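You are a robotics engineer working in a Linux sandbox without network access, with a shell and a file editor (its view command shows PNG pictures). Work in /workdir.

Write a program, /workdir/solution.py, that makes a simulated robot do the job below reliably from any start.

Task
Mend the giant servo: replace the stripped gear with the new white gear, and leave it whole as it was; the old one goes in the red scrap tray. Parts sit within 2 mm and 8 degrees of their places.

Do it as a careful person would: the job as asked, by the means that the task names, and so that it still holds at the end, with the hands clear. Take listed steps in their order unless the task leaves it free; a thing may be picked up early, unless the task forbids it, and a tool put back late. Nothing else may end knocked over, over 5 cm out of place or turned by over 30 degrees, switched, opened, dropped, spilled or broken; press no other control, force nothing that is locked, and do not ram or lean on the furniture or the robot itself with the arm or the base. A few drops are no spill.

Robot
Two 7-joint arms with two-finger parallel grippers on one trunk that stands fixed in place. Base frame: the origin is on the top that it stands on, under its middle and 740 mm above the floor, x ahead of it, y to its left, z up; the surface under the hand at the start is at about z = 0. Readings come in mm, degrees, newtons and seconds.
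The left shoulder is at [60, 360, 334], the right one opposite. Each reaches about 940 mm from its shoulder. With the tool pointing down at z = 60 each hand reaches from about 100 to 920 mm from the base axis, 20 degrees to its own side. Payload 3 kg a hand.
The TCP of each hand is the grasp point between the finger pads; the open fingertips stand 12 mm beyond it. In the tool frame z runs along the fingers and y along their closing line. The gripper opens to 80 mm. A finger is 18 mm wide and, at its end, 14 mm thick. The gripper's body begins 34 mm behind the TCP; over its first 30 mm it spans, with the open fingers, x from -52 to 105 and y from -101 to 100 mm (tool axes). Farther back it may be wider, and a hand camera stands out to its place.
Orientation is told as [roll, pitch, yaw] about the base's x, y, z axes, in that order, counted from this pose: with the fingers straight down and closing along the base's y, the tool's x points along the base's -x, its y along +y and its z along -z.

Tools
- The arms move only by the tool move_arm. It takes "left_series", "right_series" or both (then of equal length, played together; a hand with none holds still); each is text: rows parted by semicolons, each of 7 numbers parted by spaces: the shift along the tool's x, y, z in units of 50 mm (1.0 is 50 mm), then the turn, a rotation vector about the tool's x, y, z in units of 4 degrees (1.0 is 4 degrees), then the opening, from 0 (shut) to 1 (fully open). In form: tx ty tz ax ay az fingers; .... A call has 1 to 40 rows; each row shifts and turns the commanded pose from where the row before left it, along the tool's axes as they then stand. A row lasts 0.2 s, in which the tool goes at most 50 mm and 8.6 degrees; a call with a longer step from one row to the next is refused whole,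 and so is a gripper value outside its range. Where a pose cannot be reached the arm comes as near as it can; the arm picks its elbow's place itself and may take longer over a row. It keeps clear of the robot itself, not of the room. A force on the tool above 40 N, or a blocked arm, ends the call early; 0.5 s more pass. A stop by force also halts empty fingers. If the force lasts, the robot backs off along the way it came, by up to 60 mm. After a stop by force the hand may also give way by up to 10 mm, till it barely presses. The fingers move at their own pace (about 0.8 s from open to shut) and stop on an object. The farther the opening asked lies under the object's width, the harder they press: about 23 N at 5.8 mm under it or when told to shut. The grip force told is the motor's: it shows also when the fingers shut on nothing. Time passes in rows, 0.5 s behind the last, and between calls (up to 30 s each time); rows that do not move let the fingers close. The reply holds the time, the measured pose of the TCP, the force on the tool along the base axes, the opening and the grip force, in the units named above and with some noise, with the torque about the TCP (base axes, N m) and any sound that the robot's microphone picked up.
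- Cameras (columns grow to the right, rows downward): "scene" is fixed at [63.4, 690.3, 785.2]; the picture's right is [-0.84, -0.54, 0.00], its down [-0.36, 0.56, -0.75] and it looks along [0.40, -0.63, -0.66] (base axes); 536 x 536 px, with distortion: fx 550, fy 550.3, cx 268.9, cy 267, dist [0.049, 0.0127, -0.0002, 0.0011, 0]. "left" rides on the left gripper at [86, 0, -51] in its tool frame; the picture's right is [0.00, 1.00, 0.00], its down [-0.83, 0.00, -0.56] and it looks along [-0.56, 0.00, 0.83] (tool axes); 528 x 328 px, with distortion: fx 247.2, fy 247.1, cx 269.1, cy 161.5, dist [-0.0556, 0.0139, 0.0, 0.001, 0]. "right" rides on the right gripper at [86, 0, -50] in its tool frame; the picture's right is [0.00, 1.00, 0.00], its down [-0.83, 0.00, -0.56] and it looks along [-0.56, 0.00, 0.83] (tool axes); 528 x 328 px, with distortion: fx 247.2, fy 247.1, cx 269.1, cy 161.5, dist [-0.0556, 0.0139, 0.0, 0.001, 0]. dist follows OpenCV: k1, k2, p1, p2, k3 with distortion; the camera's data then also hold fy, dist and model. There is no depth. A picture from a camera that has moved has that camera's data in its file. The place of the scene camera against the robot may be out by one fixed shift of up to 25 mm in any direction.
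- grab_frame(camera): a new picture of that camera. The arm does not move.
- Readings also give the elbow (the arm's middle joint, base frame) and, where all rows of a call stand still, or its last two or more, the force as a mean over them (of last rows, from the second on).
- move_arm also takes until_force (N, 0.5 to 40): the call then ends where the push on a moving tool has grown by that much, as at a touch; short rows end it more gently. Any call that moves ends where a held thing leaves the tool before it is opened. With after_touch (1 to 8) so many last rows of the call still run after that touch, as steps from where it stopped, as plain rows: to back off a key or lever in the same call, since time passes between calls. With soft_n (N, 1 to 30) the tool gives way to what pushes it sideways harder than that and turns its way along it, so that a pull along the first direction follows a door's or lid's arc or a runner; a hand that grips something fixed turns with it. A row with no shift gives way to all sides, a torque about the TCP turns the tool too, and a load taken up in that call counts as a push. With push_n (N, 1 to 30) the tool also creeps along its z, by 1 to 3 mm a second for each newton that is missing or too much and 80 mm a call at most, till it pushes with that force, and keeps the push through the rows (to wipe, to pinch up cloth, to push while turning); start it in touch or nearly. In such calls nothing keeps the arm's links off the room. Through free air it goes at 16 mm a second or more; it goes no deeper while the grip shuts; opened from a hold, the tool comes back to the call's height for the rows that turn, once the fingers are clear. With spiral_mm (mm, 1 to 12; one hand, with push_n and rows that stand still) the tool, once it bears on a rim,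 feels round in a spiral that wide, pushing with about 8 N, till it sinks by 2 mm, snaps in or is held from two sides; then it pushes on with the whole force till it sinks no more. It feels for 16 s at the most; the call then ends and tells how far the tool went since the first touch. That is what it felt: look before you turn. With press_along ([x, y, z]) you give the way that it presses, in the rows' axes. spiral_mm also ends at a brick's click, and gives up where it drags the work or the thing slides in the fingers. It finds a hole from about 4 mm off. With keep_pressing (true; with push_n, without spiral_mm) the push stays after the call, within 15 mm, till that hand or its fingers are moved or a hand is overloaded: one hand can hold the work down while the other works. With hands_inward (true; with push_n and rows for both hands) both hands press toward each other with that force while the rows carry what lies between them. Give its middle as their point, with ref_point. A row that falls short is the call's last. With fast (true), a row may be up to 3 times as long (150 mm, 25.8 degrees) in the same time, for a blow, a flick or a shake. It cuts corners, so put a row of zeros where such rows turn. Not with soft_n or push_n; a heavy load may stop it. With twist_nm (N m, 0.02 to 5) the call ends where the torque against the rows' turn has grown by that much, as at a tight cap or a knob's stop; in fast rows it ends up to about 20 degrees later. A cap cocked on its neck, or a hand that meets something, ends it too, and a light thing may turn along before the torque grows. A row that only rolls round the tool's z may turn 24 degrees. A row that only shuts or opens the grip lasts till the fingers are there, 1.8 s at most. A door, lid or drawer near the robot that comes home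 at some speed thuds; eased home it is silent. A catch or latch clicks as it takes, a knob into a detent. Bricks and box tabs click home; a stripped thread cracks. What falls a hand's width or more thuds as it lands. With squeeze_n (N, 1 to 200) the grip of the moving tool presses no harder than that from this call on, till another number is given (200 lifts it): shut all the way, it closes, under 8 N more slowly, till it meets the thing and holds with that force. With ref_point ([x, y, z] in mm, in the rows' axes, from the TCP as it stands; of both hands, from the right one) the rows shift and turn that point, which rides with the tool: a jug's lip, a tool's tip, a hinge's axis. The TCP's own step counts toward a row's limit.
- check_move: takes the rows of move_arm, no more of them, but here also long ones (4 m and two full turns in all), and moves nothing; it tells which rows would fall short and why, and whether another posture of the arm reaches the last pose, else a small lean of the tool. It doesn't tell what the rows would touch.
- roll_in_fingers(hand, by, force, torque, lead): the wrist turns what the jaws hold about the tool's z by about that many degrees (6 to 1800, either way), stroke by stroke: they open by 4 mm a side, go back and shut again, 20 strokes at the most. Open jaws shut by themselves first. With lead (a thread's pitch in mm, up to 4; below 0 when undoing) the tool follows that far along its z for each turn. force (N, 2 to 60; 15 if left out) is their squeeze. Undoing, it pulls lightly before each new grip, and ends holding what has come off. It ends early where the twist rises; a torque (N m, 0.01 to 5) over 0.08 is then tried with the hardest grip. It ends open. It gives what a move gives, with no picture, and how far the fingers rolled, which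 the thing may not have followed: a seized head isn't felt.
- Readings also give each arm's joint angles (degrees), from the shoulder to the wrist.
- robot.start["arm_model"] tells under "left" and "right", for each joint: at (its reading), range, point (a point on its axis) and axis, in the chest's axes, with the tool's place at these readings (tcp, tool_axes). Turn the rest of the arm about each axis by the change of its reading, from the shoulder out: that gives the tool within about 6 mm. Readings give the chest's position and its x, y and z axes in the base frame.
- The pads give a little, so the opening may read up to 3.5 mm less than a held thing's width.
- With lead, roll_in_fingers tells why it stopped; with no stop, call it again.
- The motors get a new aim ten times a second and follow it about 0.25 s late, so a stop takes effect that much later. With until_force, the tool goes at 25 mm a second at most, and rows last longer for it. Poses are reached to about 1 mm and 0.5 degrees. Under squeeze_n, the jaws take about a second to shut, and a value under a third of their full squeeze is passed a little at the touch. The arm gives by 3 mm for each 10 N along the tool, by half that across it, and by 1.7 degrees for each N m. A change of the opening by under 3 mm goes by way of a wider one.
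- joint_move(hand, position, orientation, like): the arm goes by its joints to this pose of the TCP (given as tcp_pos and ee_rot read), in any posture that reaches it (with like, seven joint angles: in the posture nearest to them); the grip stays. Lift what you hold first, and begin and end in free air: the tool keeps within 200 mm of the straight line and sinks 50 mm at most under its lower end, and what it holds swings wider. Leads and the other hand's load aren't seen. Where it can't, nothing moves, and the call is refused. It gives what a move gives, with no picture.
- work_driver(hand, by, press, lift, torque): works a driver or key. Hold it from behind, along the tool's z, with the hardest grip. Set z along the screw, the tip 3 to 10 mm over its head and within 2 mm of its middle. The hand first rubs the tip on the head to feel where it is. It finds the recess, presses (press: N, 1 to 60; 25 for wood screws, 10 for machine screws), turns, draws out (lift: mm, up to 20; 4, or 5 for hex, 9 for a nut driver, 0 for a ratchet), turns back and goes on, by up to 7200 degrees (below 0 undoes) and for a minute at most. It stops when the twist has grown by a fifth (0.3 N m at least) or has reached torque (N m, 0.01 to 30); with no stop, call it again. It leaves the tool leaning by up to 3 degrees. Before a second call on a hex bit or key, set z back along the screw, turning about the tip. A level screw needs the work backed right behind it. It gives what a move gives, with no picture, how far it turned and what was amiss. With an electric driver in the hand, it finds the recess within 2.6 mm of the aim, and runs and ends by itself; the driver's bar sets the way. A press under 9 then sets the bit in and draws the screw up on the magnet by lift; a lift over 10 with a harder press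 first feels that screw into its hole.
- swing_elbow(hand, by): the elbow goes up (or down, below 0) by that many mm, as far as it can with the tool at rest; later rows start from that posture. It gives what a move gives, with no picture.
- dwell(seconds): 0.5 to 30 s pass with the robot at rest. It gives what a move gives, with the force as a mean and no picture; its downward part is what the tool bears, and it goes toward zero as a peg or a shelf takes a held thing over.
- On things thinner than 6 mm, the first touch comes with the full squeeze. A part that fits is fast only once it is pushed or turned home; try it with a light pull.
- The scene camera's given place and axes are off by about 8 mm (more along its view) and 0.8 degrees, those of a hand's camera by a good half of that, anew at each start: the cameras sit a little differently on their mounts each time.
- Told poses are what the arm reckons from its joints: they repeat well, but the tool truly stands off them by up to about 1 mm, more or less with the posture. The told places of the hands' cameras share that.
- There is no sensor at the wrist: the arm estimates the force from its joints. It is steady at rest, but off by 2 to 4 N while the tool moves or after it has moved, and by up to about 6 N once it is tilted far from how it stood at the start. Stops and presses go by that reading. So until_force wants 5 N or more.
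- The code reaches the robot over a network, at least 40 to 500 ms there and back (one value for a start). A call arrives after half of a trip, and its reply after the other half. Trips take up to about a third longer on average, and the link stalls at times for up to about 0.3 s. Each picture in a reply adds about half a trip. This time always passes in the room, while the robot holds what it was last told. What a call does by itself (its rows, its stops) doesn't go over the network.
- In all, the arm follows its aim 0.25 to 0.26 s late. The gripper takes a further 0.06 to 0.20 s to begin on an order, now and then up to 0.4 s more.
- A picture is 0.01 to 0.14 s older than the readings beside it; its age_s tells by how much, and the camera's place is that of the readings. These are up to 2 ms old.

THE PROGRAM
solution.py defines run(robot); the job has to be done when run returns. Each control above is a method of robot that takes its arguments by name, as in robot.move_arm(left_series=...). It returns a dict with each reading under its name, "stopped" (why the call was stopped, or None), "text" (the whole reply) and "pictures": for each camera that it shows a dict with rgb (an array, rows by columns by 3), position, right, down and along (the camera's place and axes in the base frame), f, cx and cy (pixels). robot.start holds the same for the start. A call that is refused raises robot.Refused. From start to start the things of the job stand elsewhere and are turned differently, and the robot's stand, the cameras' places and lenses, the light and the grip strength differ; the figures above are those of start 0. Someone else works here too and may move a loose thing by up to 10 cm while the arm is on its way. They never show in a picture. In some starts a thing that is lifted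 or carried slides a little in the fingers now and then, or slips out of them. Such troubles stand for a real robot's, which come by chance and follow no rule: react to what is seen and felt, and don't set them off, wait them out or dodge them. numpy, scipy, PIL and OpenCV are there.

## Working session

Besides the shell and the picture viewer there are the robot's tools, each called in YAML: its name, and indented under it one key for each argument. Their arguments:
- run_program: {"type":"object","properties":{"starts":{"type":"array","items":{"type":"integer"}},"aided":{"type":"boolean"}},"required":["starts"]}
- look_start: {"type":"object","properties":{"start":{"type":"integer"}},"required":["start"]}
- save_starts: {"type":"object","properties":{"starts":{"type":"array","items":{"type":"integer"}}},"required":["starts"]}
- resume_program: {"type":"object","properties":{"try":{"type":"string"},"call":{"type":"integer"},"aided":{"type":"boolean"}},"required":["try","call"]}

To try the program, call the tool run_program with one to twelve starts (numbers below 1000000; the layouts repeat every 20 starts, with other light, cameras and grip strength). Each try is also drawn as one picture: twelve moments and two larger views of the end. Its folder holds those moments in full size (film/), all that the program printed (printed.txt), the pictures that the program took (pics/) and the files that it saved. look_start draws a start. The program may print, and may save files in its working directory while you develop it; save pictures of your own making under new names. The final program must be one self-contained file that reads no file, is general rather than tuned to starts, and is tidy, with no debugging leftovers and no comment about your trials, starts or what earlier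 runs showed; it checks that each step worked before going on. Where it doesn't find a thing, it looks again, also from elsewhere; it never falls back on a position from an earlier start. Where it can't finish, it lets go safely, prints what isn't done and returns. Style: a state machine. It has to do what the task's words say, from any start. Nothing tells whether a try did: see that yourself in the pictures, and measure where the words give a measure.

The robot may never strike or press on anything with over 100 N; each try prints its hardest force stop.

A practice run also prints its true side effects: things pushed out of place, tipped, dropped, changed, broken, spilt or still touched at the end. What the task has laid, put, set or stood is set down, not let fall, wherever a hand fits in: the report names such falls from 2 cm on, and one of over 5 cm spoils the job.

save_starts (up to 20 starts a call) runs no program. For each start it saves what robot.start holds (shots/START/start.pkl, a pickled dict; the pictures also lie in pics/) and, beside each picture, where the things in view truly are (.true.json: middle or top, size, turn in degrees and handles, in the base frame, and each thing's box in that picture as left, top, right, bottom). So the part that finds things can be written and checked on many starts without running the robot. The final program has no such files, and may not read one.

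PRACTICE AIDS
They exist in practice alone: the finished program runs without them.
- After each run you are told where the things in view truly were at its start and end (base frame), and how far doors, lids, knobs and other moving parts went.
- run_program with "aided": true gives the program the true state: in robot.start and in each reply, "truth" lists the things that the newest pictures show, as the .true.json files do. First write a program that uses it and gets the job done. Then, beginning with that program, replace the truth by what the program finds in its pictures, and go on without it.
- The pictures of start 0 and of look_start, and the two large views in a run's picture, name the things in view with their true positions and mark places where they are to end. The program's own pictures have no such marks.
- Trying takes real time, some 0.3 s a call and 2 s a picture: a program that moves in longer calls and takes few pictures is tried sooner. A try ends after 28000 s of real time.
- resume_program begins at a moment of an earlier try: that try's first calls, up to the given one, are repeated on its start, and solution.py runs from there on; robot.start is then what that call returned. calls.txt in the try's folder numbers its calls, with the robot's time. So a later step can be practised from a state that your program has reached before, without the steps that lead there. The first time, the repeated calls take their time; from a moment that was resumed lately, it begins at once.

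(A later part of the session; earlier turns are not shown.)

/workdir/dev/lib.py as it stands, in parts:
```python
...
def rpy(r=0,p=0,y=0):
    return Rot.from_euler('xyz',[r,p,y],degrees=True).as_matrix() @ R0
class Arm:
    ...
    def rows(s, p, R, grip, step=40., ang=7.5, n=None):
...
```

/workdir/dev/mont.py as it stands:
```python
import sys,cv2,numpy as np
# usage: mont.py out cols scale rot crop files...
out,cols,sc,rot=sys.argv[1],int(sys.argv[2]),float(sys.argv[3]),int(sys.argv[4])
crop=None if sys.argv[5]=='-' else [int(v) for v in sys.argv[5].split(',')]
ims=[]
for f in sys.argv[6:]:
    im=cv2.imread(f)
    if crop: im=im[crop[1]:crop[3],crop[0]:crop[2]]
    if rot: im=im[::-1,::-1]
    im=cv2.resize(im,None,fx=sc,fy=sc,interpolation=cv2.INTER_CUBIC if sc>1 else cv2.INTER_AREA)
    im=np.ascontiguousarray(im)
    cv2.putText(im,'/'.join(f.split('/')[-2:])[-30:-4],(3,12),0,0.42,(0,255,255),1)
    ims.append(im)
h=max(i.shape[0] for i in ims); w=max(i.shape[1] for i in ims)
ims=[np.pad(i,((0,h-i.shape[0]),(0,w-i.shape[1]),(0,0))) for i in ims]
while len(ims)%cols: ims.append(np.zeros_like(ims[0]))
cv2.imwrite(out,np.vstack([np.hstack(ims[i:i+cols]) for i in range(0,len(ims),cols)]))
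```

```bash
cd /workdir; for s in 2 4 6; do echo == $s; grep -v "stops so far: [0-9], the hardest at [0-9]* N'\]$" runs/010_start$s/printed.txt | grep -E '!!|\.\.' | grep -v pop | head -7 | cut -c1-170; done
```

```text
== 2
!! SLID gear cover [  0.   -0.1 -18.4] 1 -90.0 op 40.2 at [356.9 139.5 160. ] t 32.5
!! MOVED output gear [357.0, 156.0, 106.0] -> [398.0, 200.0, 106.0] -89.0 -85.0 0 t 33.9
!! MOVED clamped giant servo [357.0, 140.0, 66.0] -> [395.0, 185.0, 66.0] -90.0 -98.0 0 t 33.9
!! SLID gear cover [-1.2 -3.2 -0.7] 12 -89.0 op 38.9 at [427.1 265.7 159.7] t 33.9
!! SLID gear cover [  0.5 -12.3  10.2] 73 -92.0 op 39.7 at [431.6 268.   70.5] t 35.8
!! SLID gear cover [ 0.3 -0.1 -1. ] 73 -92.0 op 39.7 at [431.3 268.1  70.5] t 37.0
!! SLID gear cover [ 1. 11. -3.] 90 81.0 op 63.7 at [431.3 268.1  70.5] t 38.8
== 4
!! SLID brass gear [  0.7   1.1 -31.8] 0 -90.0 op 0.0 at [356.2  34.5 136. ] t 62.8
  .. 63.6 brass gear stopped in row 1 (left hand): the held thing left the tool; the commanded pose is now the measured one []
!! SLID brass gear [ -6.8 -26.9   4.6] 0 -91.0 op 9.0 at [364.1  60.5 131.4] t 64.8
!! SLID brass gear [-1.  -3.   0.2] 0 -91.0 op 0.0 at [365.1  63.5 131.2] t 66.7
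!! MOVED brass gear [357.0, 34.0, 93.0] -> [357.0, 34.0, 98.0] -87.0 -86.0 0 t 78.8
!! MOVED brass gear [357.0, 34.0, 98.0] -> [375.0, -30.0, 27.0] -86.0 -50.0 37 t 80.1
!! MOVED red scrap tray [366.0, -77.0, 23.0] -> [366.0, -82.0, 23.0] -1.0 -3.0 0 t 80.1
== 6
!! MOVED black gear [307.0, 34.0, 80.0] -> [306.0, 45.0, 80.0] -90.0 -89.0 0 t 66.6
!! MOVED red servo arm [387.0, 255.0, 19.0] -> [443.0, 260.0, 19.0] -90.0 -130.0 0 t 66.6
!! MOVED stripped gear [307.0, 56.0, 87.0] -> [306.0, 66.0, 87.0] -90.0 -89.0 0 t 66.6
!! MOVED clamped giant servo [307.0, 40.0, 66.0] -> [306.0, 51.0, 66.0] -90.0 -89.0 0 t 66.6
  .. 66.6 brass gear None ['heard: thud']
!! SLID brass gear [  -5.4  -59.7 -105.4] 0 -57.0 op 0.0 at [391.7 325.2 136.3] t 66.6
  .. 67.5 brass gear stopped in row 1 (left hand): the held thing left the tool; the commanded pose is now the measured one []
```

```bash
cd /workdir; cat > dev/a2.py <<'EOF'
class Lost(Exception): pass
def run(robot):
    f=open('log.txt','w')
    def P(*a): print(*a,file=f,flush=True)
    L=Arm(robot,'left'); Rr=Arm(robot,'right')
    Rr.go([350,-400,350],log=False)
    R=rpy(0,0,-90)
    seen={}; held=[None]; rel=[None]; ph=['']
    def upd(r):
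        for t in r.get('truth') or []:
            if 'centre' in t:
                o=seen.get(t['name'])
                if o and t['name']!=held[0] and np.linalg.norm(np.array(o['centre'])-t['centre'])>2.5: P('!! MOVED',t['name'],o['centre'],'->',t['centre'],o['yaw'],t['yaw'],'tilt',t['tilt'],'t',r.get('time'),ph[0],L.pos)
                seen[t['name']]=t
    def go(*a,**k):
        p0=L.pos.copy()
        r=L.go(*a,log=False,**k); upd(r)
        ex=[l for l in r['text'].split('\n') if not l.startswith(('time','left_','right_','chest','left joints','right joints','stopped in','stops so far','heard: pop','heard: snap'))]
        if ex or (r['stopped'] and 'changed by as much' not in r['stopped']): P('  ..',r['time'],held[0],r['stopped'],ex)
        if held[0]:
            t=[t for t in r['truth'] if t['name']==held[0]]
            if t:
                t=t[0]; d=np.array(t['centre'])-L.pos
                if np.linalg.norm(d-rel[0])>1.8 or t['tilt']>3: P('!! SLID',held[0],ph[0],np.round(d-rel[0],1),'tilt',t['tilt'],t['yaw'],'op',L.opening,'gf',r['left_grasp_force'],p0,'->',L.pos,'t',r['time'])
                rel[0]=d
            if L.opening<5 and L.grip==0: raise Lost()
        return r
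    def look(): upd(robot.grab_frame(camera='left'))
    upd(robot.start)
    def SS(): return np.array(seen['clamped giant servo']['centre'][:2])
    S0=np.array(seen['gear cover']['centre'][:2])
    go([*(S0+[40,60]),250],R); look()
    def get(name,dz,op):
        ph[0]='approach '+name
        for k in range(3):
            xy=np.array(seen[name]['centre'][:2]); z=seen[name]['foot_top_z'][0]+dz
            if seen[name]['tilt']>15: P('GIVE UP',seen[name]); raise SystemExit
            go([*L.cp[:2],max(L.cp[2],150)],grip=op); go([*xy,150],R,grip=op)
            if name.endswith('gear'): look()
            go([*xy,z+25])
            if np.linalg.norm(np.array(seen[name]['centre'][:2])-xy)<2: break
        go([*xy,z],step=8); go(grip=0,hold=4)
        held[0]=name; rel[0]=np.array(seen[name]['centre'])-L.pos
        P('get',name,'t',L.r['time'],'op',L.opening,'gf',L.r['left_grasp_force'],np.round(rel[0],1))
        ph[0]='lift'
        while L.cp[2]<130+dz-1: go([*xy,min(L.cp[2]+25,130+dz)],step=10)
        go([*xy,L.pos[2]+130-seen[name]['foot_top_z'][0]])
    def put(xy,foot,pre,op,follow=None):
        ph[0]='carry'
        name=held[0]
        a=L.cp[:2].copy(); n=int(np.linalg.norm(xy-a)/80)+1
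        for i in range(n): go([*(a+(xy-a)*(i+1)/n),L.cp[2]])
        if follow: xy=np.array(seen[follow]['centre'][:2])
        ph[0]='lower'
        dz=L.pos[2]-seen[name]['foot_top_z'][0]
        go([*xy,pre+dz],step=20)
        if foot>50: xy=xy-np.round(rel[0][:2])*(np.abs(rel[0][:2])>1.2)
        ph[0]='insert'
        for o in [(0,0),(1.2,0),(-1.2,0),(0,1.2),(0,-1.2),(1.5,1.5),(-1.5,1.5),(1.5,-1.5),(-1.5,-1.5)]:
            go([*(xy+o),pre+dz],step=10)
            r=go([*(xy+o),foot+dz-4],until_force=8,step=4)
            if L.pos[2]-dz-foot<2.5: break
            P('   blocked',name,o,round(L.pos[2]-dz-foot,1))
            go([*(xy+o),pre+dz],step=10)
        else: P('GIVE UP insertion'); raise SystemExit
        P('put',name,'dz %.1f'%(L.pos[2]-dz-foot),'op',L.opening,seen[name]['centre'],seen[name]['tilt'])
        held[0]=None; ph[0]='leave'
        go(grip=op,hold=3); go([*xy,150],step=25)
    def move(name,dz,op,where,foot,pre,follow=None):
        for k in range(3):
            try:
                get(name,dz,op); put(where(),foot,pre,op,follow); return
            except Lost:
                held[0]=None; go(hold=8); look(); upd(robot.grab_frame(camera='scene')); P('LOST',name,seen[name]['centre'],'tilt',seen[name]['tilt'],'servo',SS())
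        raise SystemExit
    parts=[('red servo arm',16,14,110,0.45,(85,215),123),('gear cover',0,28,70,0.8,(75,125),123),('output gear',16,21,93,0.45,(35,190),123),('brass gear',-5.7,19.5,85,0.45,(85,285),108)]
    try:
        for name,y,dz,foot,op,park,pre in parts: move(name,dz,op,lambda:S0+park,12,18)
        move('stripped gear',18,0.4,lambda:np.array(seen['red scrap tray']['centre'][:2]),16,40,'red scrap tray')
        move('white gear',18,0.45,lambda:SS()+[0,16],80,123)
        for name,y,dz,foot,op,park,pre in parts[::-1]: move(name,dz,op,lambda:SS()+[0,y],foot,pre)
        P('DONE')
    except SystemExit: pass
EOF
cat dev/lib.py dev/a2.py > solution.py
```

```text
(no output)
```

run_program:
  starts: [2,4,6,8,9,10,11,12,13,14]
  aided: true

```text
start 2: the program ran to its end; ended at 264 s after 209 calls; force stops 0; side effects: none; picture: runs/011_start2/film.png
truly, at the start (base frame, mm): white gear middle [287.0, -20.0, 27.0], turned -90.0 degrees; gear cover middle [357.0, 140.0, 89.0], turned -90.0 degrees; red servo arm middle [357.0, 156.0, 117.0], turned -90.0 degrees; red scrap tray top [298.0, -111.0, 16.0], turned 136.0 degrees; servo leaflet middle [646.0, 156.0, 133.0], turned -90.0 degrees; clamped giant servo middle [357.0, 140.0, 66.0], turned -90.0 degrees; servo project board middle [357.0, 140.0, 14.0], turned -90.0 degrees
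truly, at the end (base frame, mm): black gear middle [357.0, 134.0, 80.0], turned -90.0 degrees; white gear middle [356.0, 156.0, 87.0], turned -89.0 degrees; brass gear middle [357.0, 134.0, 93.0], turned -83.0 degrees; output gear middle [356.0, 156.0, 106.0], turned -89.0 degrees; gear cover middle [357.0, 140.0, 89.0], turned -90.0 degrees; red servo arm middle [357.0, 156.0, 117.0], turned -90.0 degrees; stripped gear middle [298.0, -112.0, 23.0], turned -89.0 degrees; red scrap tray top [298.0, -111.0, 16.0], turned 136.0 degrees; clamped giant servo middle [357.0, 140.0, 66.0], turned -90.0 degrees; servo project board middle [357.0, 140.0, 14.0], turned -90.0 degrees; servo leaflet middle [646.0, 156.0, 133.0], turned -90.0 degrees; red scrap tray middle [298.0, -111.0, 23.0], turned 136.0 degrees; white signal plug middle [387.0, -642.0, 5.0], turned -90.0 degrees

start 4: the program crashed; ended at 46 s after 34 calls; force stops 0; side effects: none; picture: runs/011_start4/film.png
truly, at the start (base frame, mm): white gear middle [287.0, -120.0, 27.0], turned -90.0 degrees; gear cover middle [357.0, 40.0, 89.0], turned -90.0 degrees; red servo arm middle [357.0, 56.0, 117.0], turned -90.0 degrees; red scrap tray top [366.0, -77.0, 16.0], turned -1.0 degrees; servo leaflet middle [643.0, 21.0, 133.0], turned -89.0 degrees; red scrap tray middle [366.0, -77.0, 23.0], turned -1.0 degrees; clamped giant servo middle [357.0, 40.0, 66.0], turned -90.0 degrees; servo project board middle [357.0, 40.0, 14.0], turned -90.0 degrees
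truly, at the end (base frame, mm): black gear middle [356.0, 34.0, 80.0], turned -90.0 degrees; white gear middle [287.0, -120.0, 27.0], turned -90.0 degrees; brass gear middle [356.0, 34.0, 93.0], turned -90.0 degrees; output gear middle [356.0, 56.0, 106.0], turned -90.0 degrees; gear cover middle [433.0, 164.0, 31.0], turned -90.0 degrees; red servo arm middle [443.0, 254.0, 19.0], turned -82.0 degrees; stripped gear middle [356.0, 56.0, 87.0], turned -90.0 degrees; red scrap tray top [366.0, -77.0, 16.0], turned -1.0 degrees; clamped giant servo middle [357.0, 40.0, 66.0], turned -90.0 degrees; servo project board middle [357.0, 40.0, 14.0], turned -90.0 degrees; servo leaflet middle [643.0, 21.0, 133.0], turned -89.0 degrees; red scrap tray middle [366.0, -77.0, 23.0], turned -1.0 degrees
Traceback (most recent call last):
  File "solution.py", line 142, in run
    for name,y,dz,foot,op,park,pre in parts: move(name,dz,op,lambda:S0+park,12,18)
                                             ~~~~^^^^^^^^^^^^^^^^^^^^^^^^^^^^^^^^^
  File "solution.py", line 136, in move
    get(name,dz,op); put(where(),foot,pre,op,follow); return
    ~~~^^^^^^^^^^^^
  File "solution.py", line 100, in get
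    xy=np.array(seen[name]['centre'][:2]); z=seen[name]['foot_top_z'][0]+dz
                ~~~~^^^^^^
KeyError: 'output gear'

start 6: the program crashed; ended at 47 s after 34 calls; force stops 0; side effects: none; picture: runs/011_start6/film.png
truly, at the start (base frame, mm): white gear middle [237.0, -120.0, 27.0], turned -90.0 degrees; gear cover middle [307.0, 40.0, 89.0], turned -90.0 degrees; red servo arm middle [307.0, 56.0, 117.0], turned -90.0 degrees; red scrap tray top [222.0, -211.0, 16.0], turned 62.0 degrees; servo leaflet middle [600.0, 37.0, 133.0], turned -90.0 degrees; red scrap tray middle [222.0, -211.0, 23.0], turned 62.0 degrees; clamped giant servo middle [307.0, 40.0, 66.0], turned -90.0 degrees; servo project board middle [307.0, 40.0, 14.0], turned -90.0 degrees
truly, at the end (base frame, mm): black gear middle [307.0, 34.0, 80.0], turned -90.0 degrees; white gear middle [237.0, -120.0, 27.0], turned -90.0 degrees; brass gear middle [307.0, 34.0, 93.0], turned -90.0 degrees; output gear middle [307.0, 56.0, 106.0], turned -90.0 degrees; gear cover middle [383.0, 165.0, 31.0], turned -90.0 degrees; red servo arm middle [392.0, 255.0, 19.0], turned -90.0 degrees; stripped gear middle [307.0, 56.0, 87.0], turned -90.0 degrees; red scrap tray top [222.0, -211.0, 16.0], turned 61.0 degrees; clamped giant servo middle [307.0, 40.0, 66.0], turned -90.0 degrees; servo project board middle [307.0, 40.0, 14.0], turned -90.0 degrees; servo leaflet middle [600.0, 37.0, 133.0], turned -90.0 degrees; red scrap tray middle [222.0, -211.0, 23.0], turned 61.0 degrees
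Traceback (most recent call last):
  File "solution.py", line 142, in run
    for name,y,dz,foot,op,park,pre in parts: move(name,dz,op,lambda:S0+park,12,18)
                                             ~~~~^^^^^^^^^^^^^^^^^^^^^^^^^^^^^^^^^
  File "solution.py", line 136, in move
    get(name,dz,op); put(where(),foot,pre,op,follow); return
    ~~~^^^^^^^^^^^^
  File "solution.py", line 100, in get
    xy=np.array(seen[name]['centre'][:2]); z=seen[name]['foot_top_z'][0]+dz
                ~~~~^^^^^^
KeyError: 'output gear'

start 8: the program crashed; ended at 51 s after 34 calls; force stops 0; side effects: none; picture: runs/011_start8/film.png
truly, at the start (base frame, mm): white gear middle [287.0, 30.0, 27.0], turned -90.0 degrees; gear cover middle [357.0, 190.0, 89.0], turned -90.0 degrees; red servo arm middle [357.0, 206.0, 117.0], turned -90.0 degrees; red scrap tray top [228.0, 123.0, 16.0], turned 114.0 degrees; servo leaflet middle [637.0, 209.0, 133.0], turned -90.0 degrees; clamped giant servo middle [357.0, 190.0, 66.0], turned -90.0 degrees; servo project board middle [357.0, 190.0, 14.0], turned -90.0 degrees
truly, at the end (base frame, mm): black gear middle [356.0, 184.0, 80.0], turned -90.0 degrees; white gear middle [287.0, 30.0, 27.0], turned -90.0 degrees; brass gear middle [356.0, 184.0, 93.0], turned -90.0 degrees; output gear middle [357.0, 206.0, 106.0], turned -90.0 degrees; gear cover middle [432.0, 314.0, 31.0], turned -90.0 degrees; red servo arm middle [442.0, 404.0, 19.0], turned -90.0 degrees; stripped gear middle [357.0, 206.0, 87.0], turned -90.0 degrees; red scrap tray top [228.0, 123.0, 16.0], turned 114.0 degrees; clamped giant servo middle [357.0, 190.0, 66.0], turned -90.0 degrees; servo project board middle [357.0, 190.0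, 14.0], turned -90.0 degrees; servo leaflet middle [637.0, 209.0, 133.0], turned -90.0 degrees; red scrap tray middle [228.0, 123.0, 23.0], turned 114.0 degrees; white signal plug middle [387.0, -592.0, 5.0], turned -90.0 degrees
Traceback (most recent call last):
  File "solution.py", line 142, in run
    for name,y,dz,foot,op,park,pre in parts: move(name,dz,op,lambda:S0+park,12,18)
                                             ~~~~^^^^^^^^^^^^^^^^^^^^^^^^^^^^^^^^^
  File "solution.py", line 136, in move
    get(name,dz,op); put(where(),foot,pre,op,follow); return
    ~~~^^^^^^^^^^^^
  File "solution.py", line 100, in get
    xy=np.array(seen[name]['centre'][:2]); z=seen[name]['foot_top_z'][0]+dz
                ~~~~^^^^^^
KeyError: 'output gear'

start 9: the program crashed; ended at 45 s after 34 calls; force stops 0; side effects: none; picture: runs/011_start9/film.png
truly, at the start (base frame, mm): white gear middle [287.0, -20.0, 27.0], turned -90.0 degrees; gear cover middle [357.0, 140.0, 89.0], turned -90.0 degrees; red servo arm middle [357.0, 156.0, 117.0], turned -90.0 degrees; red scrap tray top [298.0, -115.0, 16.0], turned -109.0 degrees; servo leaflet middle [640.0, 119.0, 133.0], turned -91.0 degrees; clamped giant servo middle [357.0, 140.0, 66.0], turned -90.0 degrees; servo project board middle [357.0, 140.0, 14.0], turned -90.0 degrees
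truly, at the end (base frame, mm): black gear middle [357.0, 134.0, 80.0], turned -90.0 degrees; white gear middle [287.0, -20.0, 27.0], turned -90.0 degrees; brass gear middle [357.0, 134.0, 93.0], turned -90.0 degrees; output gear middle [357.0, 156.0, 106.0], turned -90.0 degrees; gear cover middle [433.0, 265.0, 31.0], turned -90.0 degrees; red servo arm middle [442.0, 354.0, 19.0], turned -90.0 degrees; stripped gear middle [357.0, 156.0, 87.0], turned -90.0 degrees; red scrap tray top [298.0, -115.0, 16.0], turned -109.0 degrees; clamped giant servo middle [357.0, 140.0, 66.0], turned -90.0 degrees; servo project board middle [357.0, 140.0, 14.0], turned -90.0 degrees; servo leaflet middle [640.0, 119.0, 133.0], turned -91.0 degrees; white signal plug middle [387.0, -642.0, 5.0], turned -90.0 degrees; red scrap tray middle [298.0, -115.0, 23.0], turned -109.0 degrees
Traceback (most recent call last):
  File "solution.py", line 142, in run
    for name,y,dz,foot,op,park,pre in parts: move(name,dz,op,lambda:S0+park,12,18)
                                             ~~~~^^^^^^^^^^^^^^^^^^^^^^^^^^^^^^^^^
  File "solution.py", line 136, in move
    get(name,dz,op); put(where(),foot,pre,op,follow); return
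    ~~~^^^^^^^^^^^^
  File "solution.py", line 100, in get
    xy=np.array(seen[name]['centre'][:2]); z=seen[name]['foot_top_z'][0]+dz
                ~~~~^^^^^^
KeyError: 'output gear'

start 10: the program crashed; ended at 48 s after 34 calls; force stops 1, the hardest at 40 N; side effects: none; picture: runs/011_start10/film.png
truly, at the start (base frame, mm): white gear middle [287.0, 30.0, 27.0], turned -90.0 degrees; gear cover middle [357.0, 190.0, 89.0], turned -90.0 degrees; red servo arm middle [357.0, 206.0, 117.0], turned -90.0 degrees; red scrap tray top [372.0, 0.0, 16.0], turned -176.0 degrees; servo leaflet middle [642.0, 168.0, 133.0], turned -90.0 degrees; clamped giant servo middle [357.0, 190.0, 66.0], turned -90.0 degrees; red scrap tray middle [372.0, 0.0, 23.0], turned -176.0 degrees; servo project board middle [357.0, 190.0, 14.0], turned -90.0 degrees
truly, at the end (base frame, mm): black gear middle [357.0, 184.0, 80.0], turned -90.0 degrees; white gear middle [287.0, 30.0, 27.0], turned -90.0 degrees; brass gear middle [357.0, 184.0, 93.0], turned -90.0 degrees; output gear middle [357.0, 206.0, 106.0], turned -90.0 degrees; gear cover middle [432.0, 315.0, 31.0], turned -90.0 degrees; red servo arm middle [442.0, 405.0, 19.0], turned -90.0 degrees; stripped gear middle [357.0, 206.0, 87.0], turned -90.0 degrees; red scrap tray top [372.0, 0.0, 16.0], turned -176.0 degrees; clamped giant servo middle [357.0, 190.0, 66.0], turned -90.0 degrees; servo project board middle [357.0, 190.0, 14.0], turned -90.0 degrees; servo leaflet middle [642.0, 168.0, 133.0], turned -90.0 degrees; red scrap tray middle [372.0, 0.0, 23.0], turned -176.0 degrees; white signal plug middle [387.0, -592.0, 5.0], turned -90.0 degrees
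Traceback (most recent call last):
  File "solution.py", line 142, in run
    for name,y,dz,foot,op,park,pre in parts: move(name,dz,op,lambda:S0+park,12,18)
                                             ~~~~^^^^^^^^^^^^^^^^^^^^^^^^^^^^^^^^^
  File "solution.py", line 136, in move
    get(name,dz,op); put(where(),foot,pre,op,follow); return
    ~~~^^^^^^^^^^^^
  File "solution.py", line 100, in get
    xy=np.array(seen[name]['centre'][:2]); z=seen[name]['foot_top_z'][0]+dz
                ~~~~^^^^^^
KeyError: 'output gear'

start 11: the program crashed; ended at 44 s after 34 calls; force stops 0; side effects: none; picture: runs/011_start11/film.png
truly, at the start (base frame, mm): white gear middle [287.0, -120.0, 27.0], turned -90.0 degrees; gear cover middle [357.0, 40.0, 89.0], turned -90.0 degrees; red servo arm middle [357.0, 56.0, 117.0], turned -90.0 degrees; red scrap tray top [405.0, -80.0, 16.0], turned 8.0 degrees; servo leaflet middle [646.0, 17.0, 133.0], turned -92.0 degrees; red scrap tray middle [405.0, -80.0, 23.0], turned 8.0 degrees; clamped giant servo middle [357.0, 40.0, 66.0], turned -90.0 degrees; servo project board middle [357.0, 40.0, 14.0], turned -90.0 degrees
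truly, at the end (base frame, mm): black gear middle [357.0, 34.0, 80.0], turned -90.0 degrees; white gear middle [287.0, -120.0, 27.0], turned -90.0 degrees; brass gear middle [357.0, 34.0, 93.0], turned -90.0 degrees; output gear middle [357.0, 56.0, 106.0], turned -90.0 degrees; gear cover middle [432.0, 165.0, 31.0], turned -90.0 degrees; red servo arm middle [442.0, 254.0, 19.0], turned -90.0 degrees; stripped gear middle [357.0, 56.0, 87.0], turned -90.0 degrees; red scrap tray top [405.0, -80.0, 16.0], turned 8.0 degrees; clamped giant servo middle [357.0, 40.0, 66.0], turned -90.0 degrees; servo project board middle [357.0, 40.0, 14.0], turned -90.0 degrees; servo leaflet middle [646.0, 17.0, 133.0], turned -92.0 degrees; red scrap tray middle [405.0, -80.0, 23.0], turned 8.0 degrees
Traceback (most recent call last):
  File "solution.py", line 142, in run
    for name,y,dz,foot,op,park,pre in parts: move(name,dz,op,lambda:S0+park,12,18)
                                             ~~~~^^^^^^^^^^^^^^^^^^^^^^^^^^^^^^^^^
  File "solution.py", line 136, in move
    get(name,dz,op); put(where(),foot,pre,op,follow); return
    ~~~^^^^^^^^^^^^
  File "solution.py", line 100, in get
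    xy=np.array(seen[name]['centre'][:2]); z=seen[name]['foot_top_z'][0]+dz
                ~~~~^^^^^^
KeyError: 'output gear'

start 12: the program crashed; ended at 47 s after 34 calls; force stops 1, the hardest at 40 N; side effects: none; picture: runs/011_start12/film.png
truly, at the start (base frame, mm): white gear middle [237.0, -120.0, 27.0], turned -90.0 degrees; gear cover middle [307.0, 40.0, 89.0], turned -90.0 degrees; red servo arm middle [307.0, 56.0, 117.0], turned -90.0 degrees; red scrap tray top [353.0, -96.0, 16.0], turned 95.0 degrees; servo leaflet middle [595.0, 39.0, 133.0], turned -91.0 degrees; red scrap tray middle [353.0, -96.0, 23.0], turned 95.0 degrees
truly, at the end (base frame, mm): black gear middle [307.0, 34.0, 80.0], turned -90.0 degrees; white gear middle [237.0, -120.0, 27.0], turned -90.0 degrees; brass gear middle [307.0, 34.0, 93.0], turned -90.0 degrees; output gear middle [306.0, 56.0, 106.0], turned -91.0 degrees; gear cover middle [382.0, 165.0, 31.0], turned -90.0 degrees; red servo arm middle [392.0, 254.0, 19.0], turned -90.0 degrees; stripped gear middle [306.0, 56.0, 87.0], turned -91.0 degrees; red scrap tray top [353.0, -96.0, 16.0], turned 95.0 degrees; clamped giant servo middle [307.0, 40.0, 66.0], turned -90.0 degrees; servo project board middle [307.0, 40.0, 14.0], turned -90.0 degrees; servo leaflet middle [595.0, 39.0, 133.0], turned -91.0 degrees; red scrap tray middle [353.0, -96.0, 23.0], turned 95.0 degrees
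Traceback (most recent call last):
  File "solution.py", line 142, in run
    for name,y,dz,foot,op,park,pre in parts: move(name,dz,op,lambda:S0+park,12,18)
                                             ~~~~^^^^^^^^^^^^^^^^^^^^^^^^^^^^^^^^^
  File "solution.py", line 136, in move
    get(name,dz,op); put(where(),foot,pre,op,follow); return
    ~~~^^^^^^^^^^^^
  File "solution.py", line 100, in get
    xy=np.array(seen[name]['centre'][:2]); z=seen[name]['foot_top_z'][0]+dz
                ~~~~^^^^^^
KeyError: 'output gear'

start 13: the program crashed; ended at 47 s after 34 calls; force stops 0; side effects: none; picture: runs/011_start13/film.png
truly, at the start (base frame, mm): white gear middle [287.0, -20.0, 27.0], turned -90.0 degrees; gear cover middle [357.0, 140.0, 89.0], turned -90.0 degrees; red servo arm middle [357.0, 156.0, 117.0], turned -90.0 degrees; red scrap tray top [387.0, -140.0, 16.0], turned -90.0 degrees; servo leaflet middle [642.0, 168.0, 133.0], turned -89.0 degrees; red scrap tray middle [387.0, -140.0, 23.0], turned -90.0 degrees; clamped giant servo middle [357.0, 140.0, 66.0], turned -90.0 degrees
truly, at the end (base frame, mm): black gear middle [356.0, 134.0, 80.0], turned -90.0 degrees; white gear middle [287.0, -20.0, 27.0], turned -90.0 degrees; brass gear middle [356.0, 134.0, 93.0], turned -90.0 degrees; output gear middle [356.0, 156.0, 106.0], turned -90.0 degrees; gear cover middle [433.0, 265.0, 31.0], turned -90.0 degrees; red servo arm middle [442.0, 355.0, 19.0], turned -90.0 degrees; stripped gear middle [356.0, 156.0, 87.0], turned -90.0 degrees; red scrap tray top [387.0, -140.0, 16.0], turned -90.0 degrees; clamped giant servo middle [356.0, 140.0, 66.0], turned -90.0 degrees; servo project board middle [357.0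, 140.0, 14.0], turned -90.0 degrees; servo leaflet middle [642.0, 168.0, 133.0], turned -89.0 degrees; red scrap tray middle [387.0, -140.0, 23.0], turned -90.0 degrees; white signal plug middle [387.0, -642.0, 5.0], turned -90.0 degrees
Traceback (most recent call last):
  File "solution.py", line 142, in run
    for name,y,dz,foot,op,park,pre in parts: move(name,dz,op,lambda:S0+park,12,18)
                                             ~~~~^^^^^^^^^^^^^^^^^^^^^^^^^^^^^^^^^
  File "solution.py", line 136, in move
    get(name,dz,op); put(where(),foot,pre,op,follow); return
    ~~~^^^^^^^^^^^^
  File "solution.py", line 100, in get
    xy=np.array(seen[name]['centre'][:2]); z=seen[name]['foot_top_z'][0]+dz
                ~~~~^^^^^^
KeyError: 'output gear'

start 14: the program crashed; ended at 52 s after 34 calls; force stops 0; side effects: none; picture: runs/011_start14/film.png
truly, at the start (base frame, mm): white gear middle [287.0, 30.0, 27.0], turned -90.0 degrees; gear cover middle [357.0, 190.0, 89.0], turned -90.0 degrees; red servo arm middle [357.0, 206.0, 117.0], turned -90.0 degrees; red scrap tray top [293.0, -64.0, 16.0], turned -137.0 degrees; servo leaflet middle [650.0, 188.0, 133.0], turned -89.0 degrees; clamped giant servo middle [357.0, 190.0, 66.0], turned -90.0 degrees; servo project board middle [357.0, 190.0, 14.0], turned -90.0 degrees; red scrap tray middle [293.0, -64.0, 23.0], turned -137.0 degrees
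truly, at the end (base frame, mm): black gear middle [357.0, 184.0, 80.0], turned -90.0 degrees; white gear middle [287.0, 30.0, 27.0], turned -90.0 degrees; brass gear middle [357.0, 184.0, 93.0], turned -90.0 degrees; output gear middle [357.0, 206.0, 106.0], turned -90.0 degrees; gear cover middle [432.0, 315.0, 31.0], turned -90.0 degrees; red servo arm middle [442.0, 405.0, 19.0], turned -90.0 degrees; stripped gear middle [357.0, 206.0, 87.0], turned -90.0 degrees; red scrap tray top [293.0, -64.0, 16.0], turned -137.0 degrees; clamped giant servo middle [357.0, 190.0, 66.0], turned -90.0 degrees; servo project board middle [357.0, 190.0, 14.0], turned -90.0 degrees; servo leaflet middle [650.0, 188.0, 133.0], turned -89.0 degrees; white signal plug middle [387.0, -592.0, 5.0], turned -90.0 degrees; red scrap tray middle [293.0, -64.0, 23.0], turned -137.0 degrees
Traceback (most recent call last):
  File "solution.py", line 142, in run
    for name,y,dz,foot,op,park,pre in parts: move(name,dz,op,lambda:S0+park,12,18)
                                             ~~~~^^^^^^^^^^^^^^^^^^^^^^^^^^^^^^^^^
  File "solution.py", line 136, in move
    get(name,dz,op); put(where(),foot,pre,op,follow); return
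    ~~~^^^^^^^^^^^^
  File "solution.py", line 100, in get
    xy=np.array(seen[name]['centre'][:2]); z=seen[name]['foot_top_z'][0]+dz
                ~~~~^^^^^^
KeyError: 'output gear'
```

```bash
cd /workdir; for d in runs/011_*; do echo == $d; grep -E '!!|\.\.|LOST|GIVE|DONE' $d/log.txt | head -8 | cut -c1-170; done
```

```text
== runs/011_start10
  .. 22.7 red servo arm stopped in row 3 (left hand): the force on the tool passed its limit at 40 N (the readings are from after the stop); the commanded pose is now the
== runs/011_start11
== runs/011_start12
  .. 22.3 red servo arm stopped in row 3 (left hand): the force on the tool passed its limit at 40 N (the readings are from after the stop); the commanded pose is now the
== runs/011_start13
== runs/011_start14
== runs/011_start2
!! SLID gear cover lift [  1.   0. -22.] tilt 2 -90.0 op 40.2 gf 0.3 [356.9 140.2 148. ] -> [356.9 140.2 158. ] t 36.9
  .. 38.0 gear cover stopped in row 1 (left hand): the held thing left the tool; the commanded pose is now the measured one []
!! SLID gear cover lift [ -1.6   0.  -57.7] tilt 5 -90.0 op 0.0 gf 24.8 [356.9 140.2 158. ] -> [357.5 139.2 180.7] t 38.0
LOST gear cover [357.0, 139.0, 92.0] tilt 5 servo [357. 140.]
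!! SLID gear cover lift [ 0.7 -0.1  0.5] tilt 5 -90.0 op 39.4 gf 34.2 [356.7 139.1  98.9] -> [356.  139.2 123.4] t 48.6
!! SLID gear cover lift [-0.7 -0.6 -0.2] tilt 5 -90.0 op 39.4 gf 34.2 [356.  139.2 123.4] -> [356.7 139.8 148.6] t 49.9
!! SLID gear cover lift [0.3 0.1 0.7] tilt 5 -90.0 op 39.4 gf 34.2 [356.7 139.8 148.6] -> [356.4 139.7 157.9] t 50.7
!! SLID gear cover lift [ 0.   0.1 -0.9] tilt 5 -90.0 op 39.4 gf 33.7 [356.4 139.7 157.9] -> [356.4 139.6 157.8] t 51.5
== runs/011_start4
== runs/011_start6
== runs/011_start8
== runs/011_start9
```

```bash
cd /workdir
python3 - <<'EOF'
s=open('dev/a2.py').read()
s=s.replace("        ph[0]='approach '+name\n","        ph[0]='approach '+name\n        if name not in seen: go([*(SS()+[30,16]),150]); look()\n        if name not in seen: seen[name]=dict(centre=[*(SS()+[0,-5.7 if 'brass' in name else 16]),{'b':93,'s':87,'o':106}[name[0]]],foot_top_z=[{'b':85,'s':80,'o':93}[name[0]],0],tilt=0,yaw=-90)\n")
s=s.replace("def SS(): return np.array(seen['clamped giant servo']['centre'][:2])","def SS(): return np.array(seen['clamped giant servo']['centre'][:2])")
s=s.replace("until_force=8,step=4)","until_force=8,step=4 if foot>50 else 2)")
s=s.replace("    except SystemExit: pass","    except SystemExit: pass\n    except Exception as e: P('GIVE UP crash',repr(e))")
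s=s.replace("if np.linalg.norm(d-rel[0])>1.8 or t['tilt']>3:","if np.linalg.norm(d-rel[0])>1.8 or (L.grip==0 and r['left_grasp_force']<10):")
open('dev/a2.py','w').write(s)
EOF
cat dev/lib.py dev/a2.py > solution.py
```

```text
(no output)
```

run_program:
  starts: [4,6,8,9,10,11,12,13,14,15]
  aided: true

```text
start 4: the program ran to its end; ended at 284 s after 230 calls; force stops 0; side effects: none; picture: runs/012_start4/film.png
truly, at the start (base frame, mm): white gear middle [287.0, -120.0, 27.0], turned -90.0 degrees; gear cover middle [357.0, 40.0, 89.0], turned -90.0 degrees; red servo arm middle [357.0, 56.0, 117.0], turned -90.0 degrees; red scrap tray top [366.0, -77.0, 16.0], turned -1.0 degrees; servo leaflet middle [643.0, 21.0, 133.0], turned -89.0 degrees; red scrap tray middle [366.0, -77.0, 23.0], turned -1.0 degrees; clamped giant servo middle [357.0, 40.0, 66.0], turned -90.0 degrees; servo project board middle [357.0, 40.0, 14.0], turned -90.0 degrees
truly, at the end (base frame, mm): black gear middle [356.0, 35.0, 80.0], turned -90.0 degrees; white gear middle [357.0, 56.0, 87.0], turned -105.0 degrees; brass gear middle [356.0, 35.0, 93.0], turned -96.0 degrees; output gear middle [356.0, 56.0, 106.0], turned -89.0 degrees; gear cover middle [356.0, 41.0, 89.0], turned -90.0 degrees; red servo arm middle [356.0, 56.0, 117.0], turned -90.0 degrees; stripped gear middle [334.0, -79.0, 23.0], turned -69.0 degrees; red scrap tray top [365.0, -79.0, 16.0], turned -3.0 degrees; clamped giant servo middle [356.0, 41.0, 66.0], turned -90.0 degrees; servo project board middle [357.0, 40.0, 14.0], turned -90.0 degrees; red scrap tray middle [365.0, -79.0, 23.0], turned -3.0 degrees; servo leaflet middle [643.0, 21.0, 133.0], turned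 -89.0 degrees

start 6: the program ran to its end; ended at 285 s after 217 calls; force stops 0; side effects: none; picture: runs/012_start6/film.png
truly, at the start (base frame, mm): white gear middle [237.0, -120.0, 27.0], turned -90.0 degrees; gear cover middle [307.0, 40.0, 89.0], turned -90.0 degrees; red servo arm middle [307.0, 56.0, 117.0], turned -90.0 degrees; red scrap tray top [222.0, -211.0, 16.0], turned 62.0 degrees; servo leaflet middle [600.0, 37.0, 133.0], turned -90.0 degrees; red scrap tray middle [222.0, -211.0, 23.0], turned 62.0 degrees; clamped giant servo middle [307.0, 40.0, 66.0], turned -90.0 degrees; servo project board middle [307.0, 40.0, 14.0], turned -90.0 degrees
truly, at the end (base frame, mm): black gear middle [307.0, 35.0, 80.0], turned -90.0 degrees; white gear middle [306.0, 56.0, 87.0], turned -90.0 degrees; brass gear middle [307.0, 35.0, 93.0], turned -90.0 degrees; output gear middle [307.0, 56.0, 106.0], turned -99.0 degrees; gear cover middle [306.0, 41.0, 89.0], turned -90.0 degrees; red servo arm middle [306.0, 56.0, 117.0], turned -90.0 degrees; stripped gear middle [223.0, -212.0, 23.0], turned -90.0 degrees; red scrap tray top [222.0, -211.0, 16.0], turned 62.0 degrees; clamped giant servo middle [306.0, 41.0, 66.0], turned -90.0 degrees; servo project board middle [307.0, 40.0, 14.0], turned -90.0 degrees; servo leaflet middle [600.0, 37.0, 133.0], turned -90.0 degrees; red scrap tray middle [222.0, -211.0, 23.0], turned 62.0 degrees

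start 8: the program ran to its end; ended at 300 s after 215 calls; force stops 0; side effects: none; picture: runs/012_start8/film.png
truly, at the start (base frame, mm): white gear middle [287.0, 30.0, 27.0], turned -90.0 degrees; gear cover middle [357.0, 190.0, 89.0], turned -90.0 degrees; red servo arm middle [357.0, 206.0, 117.0], turned -90.0 degrees; red scrap tray top [228.0, 123.0, 16.0], turned 114.0 degrees; servo leaflet middle [637.0, 209.0, 133.0], turned -90.0 degrees; clamped giant servo middle [357.0, 190.0, 66.0], turned -90.0 degrees; servo project board middle [357.0, 190.0, 14.0], turned -90.0 degrees
truly, at the end (base frame, mm): black gear middle [357.0, 184.0, 80.0], turned -92.0 degrees; white gear middle [357.0, 206.0, 87.0], turned -89.0 degrees; brass gear middle [357.0, 184.0, 93.0], turned -93.0 degrees; output gear middle [357.0, 206.0, 106.0], turned -89.0 degrees; gear cover middle [357.0, 190.0, 90.0], turned -90.0 degrees; red servo arm middle [357.0, 206.0, 117.0], turned -90.0 degrees; stripped gear middle [228.0, 122.0, 23.0], turned -90.0 degrees; clamped giant servo middle [357.0, 190.0, 66.0], turned -90.0 degrees; servo project board middle [357.0, 190.0, 14.0], turned -90.0 degrees; red scrap tray middle [228.0, 123.0, 23.0], turned 114.0 degrees; servo leaflet middle [637.0, 209.0, 133.0], turned -90.0 degrees; white signal plug middle [387.0, -592.0, 5.0], turned -90.0 degrees

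start 9: the program ran to its end; ended at 233 s after 191 calls; force stops 0; side effects: none; picture: runs/012_start9/film.png
truly, at the start (base frame, mm): white gear middle [287.0, -20.0, 27.0], turned -90.0 degrees; gear cover middle [357.0, 140.0, 89.0], turned -90.0 degrees; red servo arm middle [357.0, 156.0, 117.0], turned -90.0 degrees; red scrap tray top [298.0, -115.0, 16.0], turned -109.0 degrees; servo leaflet middle [640.0, 119.0, 133.0], turned -91.0 degrees; clamped giant servo middle [357.0, 140.0, 66.0], turned -90.0 degrees; servo project board middle [357.0, 140.0, 14.0], turned -90.0 degrees
truly, at the end (base frame, mm): black gear middle [357.0, 134.0, 80.0], turned -90.0 degrees; white gear middle [357.0, 156.0, 87.0], turned -90.0 degrees; brass gear middle [357.0, 134.0, 93.0], turned -102.0 degrees; output gear middle [357.0, 156.0, 106.0], turned -96.0 degrees; gear cover middle [357.0, 140.0, 90.0], turned -90.0 degrees; red servo arm middle [357.0, 156.0, 117.0], turned -90.0 degrees; stripped gear middle [298.0, -117.0, 23.0], turned -90.0 degrees; red scrap tray top [298.0, -115.0, 16.0], turned -109.0 degrees; clamped giant servo middle [357.0, 140.0, 66.0], turned -90.0 degrees; servo project board middle [357.0, 140.0, 14.0], turned -90.0 degrees; servo leaflet middle [640.0, 119.0, 133.0], turned -91.0 degrees; red scrap tray middle [298.0, -115.0, 23.0], turned -109.0 degrees; white signal plug middle [387.0, -642.0, 5.0], turned -90.0 degrees

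start 10: the program ran to its end; ended at 271 s after 204 calls; force stops 0; side effects: none; picture: runs/012_start10/film.png
truly, at the start (base frame, mm): white gear middle [287.0, 30.0, 27.0], turned -90.0 degrees; gear cover middle [357.0, 190.0, 89.0], turned -90.0 degrees; red servo arm middle [357.0, 206.0, 117.0], turned -90.0 degrees; red scrap tray top [372.0, 0.0, 16.0], turned -176.0 degrees; servo leaflet middle [642.0, 168.0, 133.0], turned -90.0 degrees; clamped giant servo middle [357.0, 190.0, 66.0], turned -90.0 degrees; red scrap tray middle [372.0, 0.0, 23.0], turned -176.0 degrees; servo project board middle [357.0, 190.0, 14.0], turned -90.0 degrees
truly, at the end (base frame, mm): black gear middle [357.0, 184.0, 80.0], turned -90.0 degrees; white gear middle [357.0, 206.0, 87.0], turned -90.0 degrees; brass gear middle [357.0, 184.0, 93.0], turned -90.0 degrees; output gear middle [357.0, 206.0, 106.0], turned -90.0 degrees; gear cover middle [357.0, 190.0, 89.0], turned -90.0 degrees; red servo arm middle [357.0, 205.0, 117.0], turned -90.0 degrees; stripped gear middle [374.0, 0.0, 23.0], turned -91.0 degrees; red scrap tray top [372.0, 0.0, 16.0], turned -177.0 degrees; clamped giant servo middle [357.0, 190.0, 66.0], turned -90.0 degrees; servo project board middle [357.0, 190.0, 14.0], turned -90.0 degrees; red scrap tray middle [372.0, 0.0, 23.0], turned -177.0 degrees; servo leaflet middle [642.0, 168.0, 133.0], turned -90.0 degrees; white signal plug middle [387.0, -592.0, 5.0], turned -90.0 degrees

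start 11: the program ran to its end; ended at 257 s after 200 calls; force stops 0; side effects: none; picture: runs/012_start11/film.png
truly, at the start (base frame, mm): white gear middle [287.0, -120.0, 27.0], turned -90.0 degrees; gear cover middle [357.0, 40.0, 89.0], turned -90.0 degrees; red servo arm middle [357.0, 56.0, 117.0], turned -90.0 degrees; red scrap tray top [405.0, -80.0, 16.0], turned 8.0 degrees; servo leaflet middle [646.0, 17.0, 133.0], turned -92.0 degrees; red scrap tray middle [405.0, -80.0, 23.0], turned 8.0 degrees; clamped giant servo middle [357.0, 40.0, 66.0], turned -90.0 degrees; servo project board middle [357.0, 40.0, 14.0], turned -90.0 degrees
truly, at the end (base frame, mm): black gear middle [356.0, 35.0, 80.0], turned -90.0 degrees; white gear middle [357.0, 56.0, 87.0], turned -90.0 degrees; brass gear middle [357.0, 35.0, 93.0], turned -90.0 degrees; output gear middle [357.0, 56.0, 106.0], turned -90.0 degrees; gear cover middle [357.0, 41.0, 89.0], turned -90.0 degrees; red servo arm middle [357.0, 56.0, 117.0], turned -90.0 degrees; stripped gear middle [405.0, -80.0, 23.0], turned -90.0 degrees; red scrap tray top [405.0, -80.0, 16.0], turned 8.0 degrees; clamped giant servo middle [357.0, 41.0, 66.0], turned -90.0 degrees; servo project board middle [357.0, 40.0, 14.0], turned -90.0 degrees; red scrap tray middle [405.0, -80.0, 23.0], turned 8.0 degrees; servo leaflet middle [646.0, 17.0, 133.0], turned -92.0 degrees

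start 12: the program ran to its end; ended at 249 s after 191 calls; force stops 1, the hardest at 40 N; side effects: none; picture: runs/012_start12/film.png
truly, at the start (base frame, mm): white gear middle [237.0, -120.0, 27.0], turned -90.0 degrees; gear cover middle [307.0, 40.0, 89.0], turned -90.0 degrees; red servo arm middle [307.0, 56.0, 117.0], turned -90.0 degrees; red scrap tray top [353.0, -96.0, 16.0], turned 95.0 degrees; servo leaflet middle [595.0, 39.0, 133.0], turned -91.0 degrees; red scrap tray middle [353.0, -96.0, 23.0], turned 95.0 degrees
truly, at the end (base frame, mm): black gear middle [306.0, 35.0, 80.0], turned -91.0 degrees; white gear middle [305.0, 56.0, 87.0], turned -90.0 degrees; brass gear middle [306.0, 34.0, 93.0], turned -97.0 degrees; output gear middle [306.0, 56.0, 106.0], turned -99.0 degrees; gear cover middle [306.0, 41.0, 89.0], turned -90.0 degrees; red servo arm middle [306.0, 56.0, 117.0], turned -90.0 degrees; stripped gear middle [353.0, -96.0, 23.0], turned -94.0 degrees; red scrap tray top [353.0, -96.0, 16.0], turned 95.0 degrees; clamped giant servo middle [306.0, 41.0, 66.0], turned -90.0 degrees; servo project board middle [307.0, 40.0, 14.0], turned -90.0 degrees; red scrap tray middle [353.0, -96.0, 23.0], turned 95.0 degrees; servo leaflet middle [595.0, 39.0, 133.0], turned -91.0 degrees

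start 13: the program ran to its end; ended at 251 s after 193 calls; force stops 0; side effects: none; picture: runs/012_start13/film.png
truly, at the start (base frame, mm): white gear middle [287.0, -20.0, 27.0], turned -90.0 degrees; gear cover middle [357.0, 140.0, 89.0], turned -90.0 degrees; red servo arm middle [357.0, 156.0, 117.0], turned -90.0 degrees; red scrap tray top [387.0, -140.0, 16.0], turned -90.0 degrees; servo leaflet middle [642.0, 168.0, 133.0], turned -89.0 degrees; red scrap tray middle [387.0, -140.0, 23.0], turned -90.0 degrees; clamped giant servo middle [357.0, 140.0, 66.0], turned -90.0 degrees
truly, at the end (base frame, mm): black gear middle [357.0, 134.0, 80.0], turned -90.0 degrees; white gear middle [357.0, 156.0, 87.0], turned -90.0 degrees; brass gear middle [357.0, 134.0, 93.0], turned -90.0 degrees; output gear middle [357.0, 156.0, 106.0], turned -90.0 degrees; gear cover middle [357.0, 140.0, 89.0], turned -90.0 degrees; red servo arm middle [357.0, 156.0, 117.0], turned -90.0 degrees; stripped gear middle [387.0, -141.0, 23.0], turned -90.0 degrees; red scrap tray top [387.0, -140.0, 16.0], turned -90.0 degrees; clamped giant servo middle [357.0, 140.0, 66.0], turned -90.0 degrees; servo project board middle [357.0, 140.0, 14.0], turned -90.0 degrees; servo leaflet middle [642.0, 168.0, 133.0], turned -89.0 degrees; red scrap tray middle [387.0, -140.0, 23.0], turned -90.0 degrees; white signal plug middle [387.0, -642.0, 5.0], turned -90.0 degrees

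start 14: the program ran to its end; ended at 270 s after 187 calls; force stops 0; side effects: none; picture: runs/012_start14/film.png
truly, at the start (base frame, mm): white gear middle [287.0, 30.0, 27.0], turned -90.0 degrees; gear cover middle [357.0, 190.0, 89.0], turned -90.0 degrees; red servo arm middle [357.0, 206.0, 117.0], turned -90.0 degrees; red scrap tray top [293.0, -64.0, 16.0], turned -137.0 degrees; servo leaflet middle [650.0, 188.0, 133.0], turned -89.0 degrees; clamped giant servo middle [357.0, 190.0, 66.0], turned -90.0 degrees; servo project board middle [357.0, 190.0, 14.0], turned -90.0 degrees; red scrap tray middle [293.0, -64.0, 23.0], turned -137.0 degrees
truly, at the end (base frame, mm): black gear middle [356.0, 184.0, 80.0], turned -90.0 degrees; white gear middle [356.0, 206.0, 87.0], turned -90.0 degrees; brass gear middle [356.0, 185.0, 93.0], turned -91.0 degrees; output gear middle [356.0, 206.0, 106.0], turned -82.0 degrees; gear cover middle [356.0, 190.0, 89.0], turned -90.0 degrees; red servo arm middle [356.0, 206.0, 117.0], turned -90.0 degrees; stripped gear middle [293.0, -65.0, 23.0], turned -91.0 degrees; red scrap tray top [293.0, -64.0, 16.0], turned -137.0 degrees; clamped giant servo middle [356.0, 190.0, 66.0], turned -90.0 degrees; servo project board middle [357.0, 190.0, 14.0], turned -90.0 degrees; servo leaflet middle [650.0, 188.0, 133.0], turned -89.0 degrees; red scrap tray middle [293.0, -64.0, 23.0], turned -137.0 degrees; white signal plug middle [387.0, -592.0, 5.0], turned -90.0 degrees

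start 15: the program ran to its end; ended at 291 s after 237 calls; force stops 2, the hardest at 40 N; side effects: none; picture: runs/012_start15/film.png
truly, at the start (base frame, mm): white gear middle [237.0, -70.0, 27.0], turned -90.0 degrees; gear cover middle [307.0, 90.0, 89.0], turned -90.0 degrees; red servo arm middle [307.0, 106.0, 117.0], turned -90.0 degrees; red scrap tray top [231.0, -160.0, 16.0], turned 178.0 degrees; servo leaflet middle [589.0, 90.0, 133.0], turned -90.0 degrees; clamped giant servo middle [307.0, 90.0, 66.0], turned -90.0 degrees; servo project board middle [307.0, 90.0, 14.0], turned -90.0 degrees; red scrap tray middle [231.0, -160.0, 23.0], turned 178.0 degrees
truly, at the end (base frame, mm): red servo arm middle [307.0, 107.0, 117.0], turned -94.0 degrees; stripped gear middle [232.0, -159.0, 23.0], turned -91.0 degrees; red scrap tray top [231.0, -160.0, 16.0], turned 178.0 degrees; clamped giant servo middle [307.0, 91.0, 66.0], turned -90.0 degrees; servo project board middle [307.0, 90.0, 14.0], turned -90.0 degrees; servo leaflet middle [589.0, 90.0, 133.0], turned -90.0 degrees; red scrap tray middle [231.0, -160.0, 23.0], turned 178.0 degrees
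```

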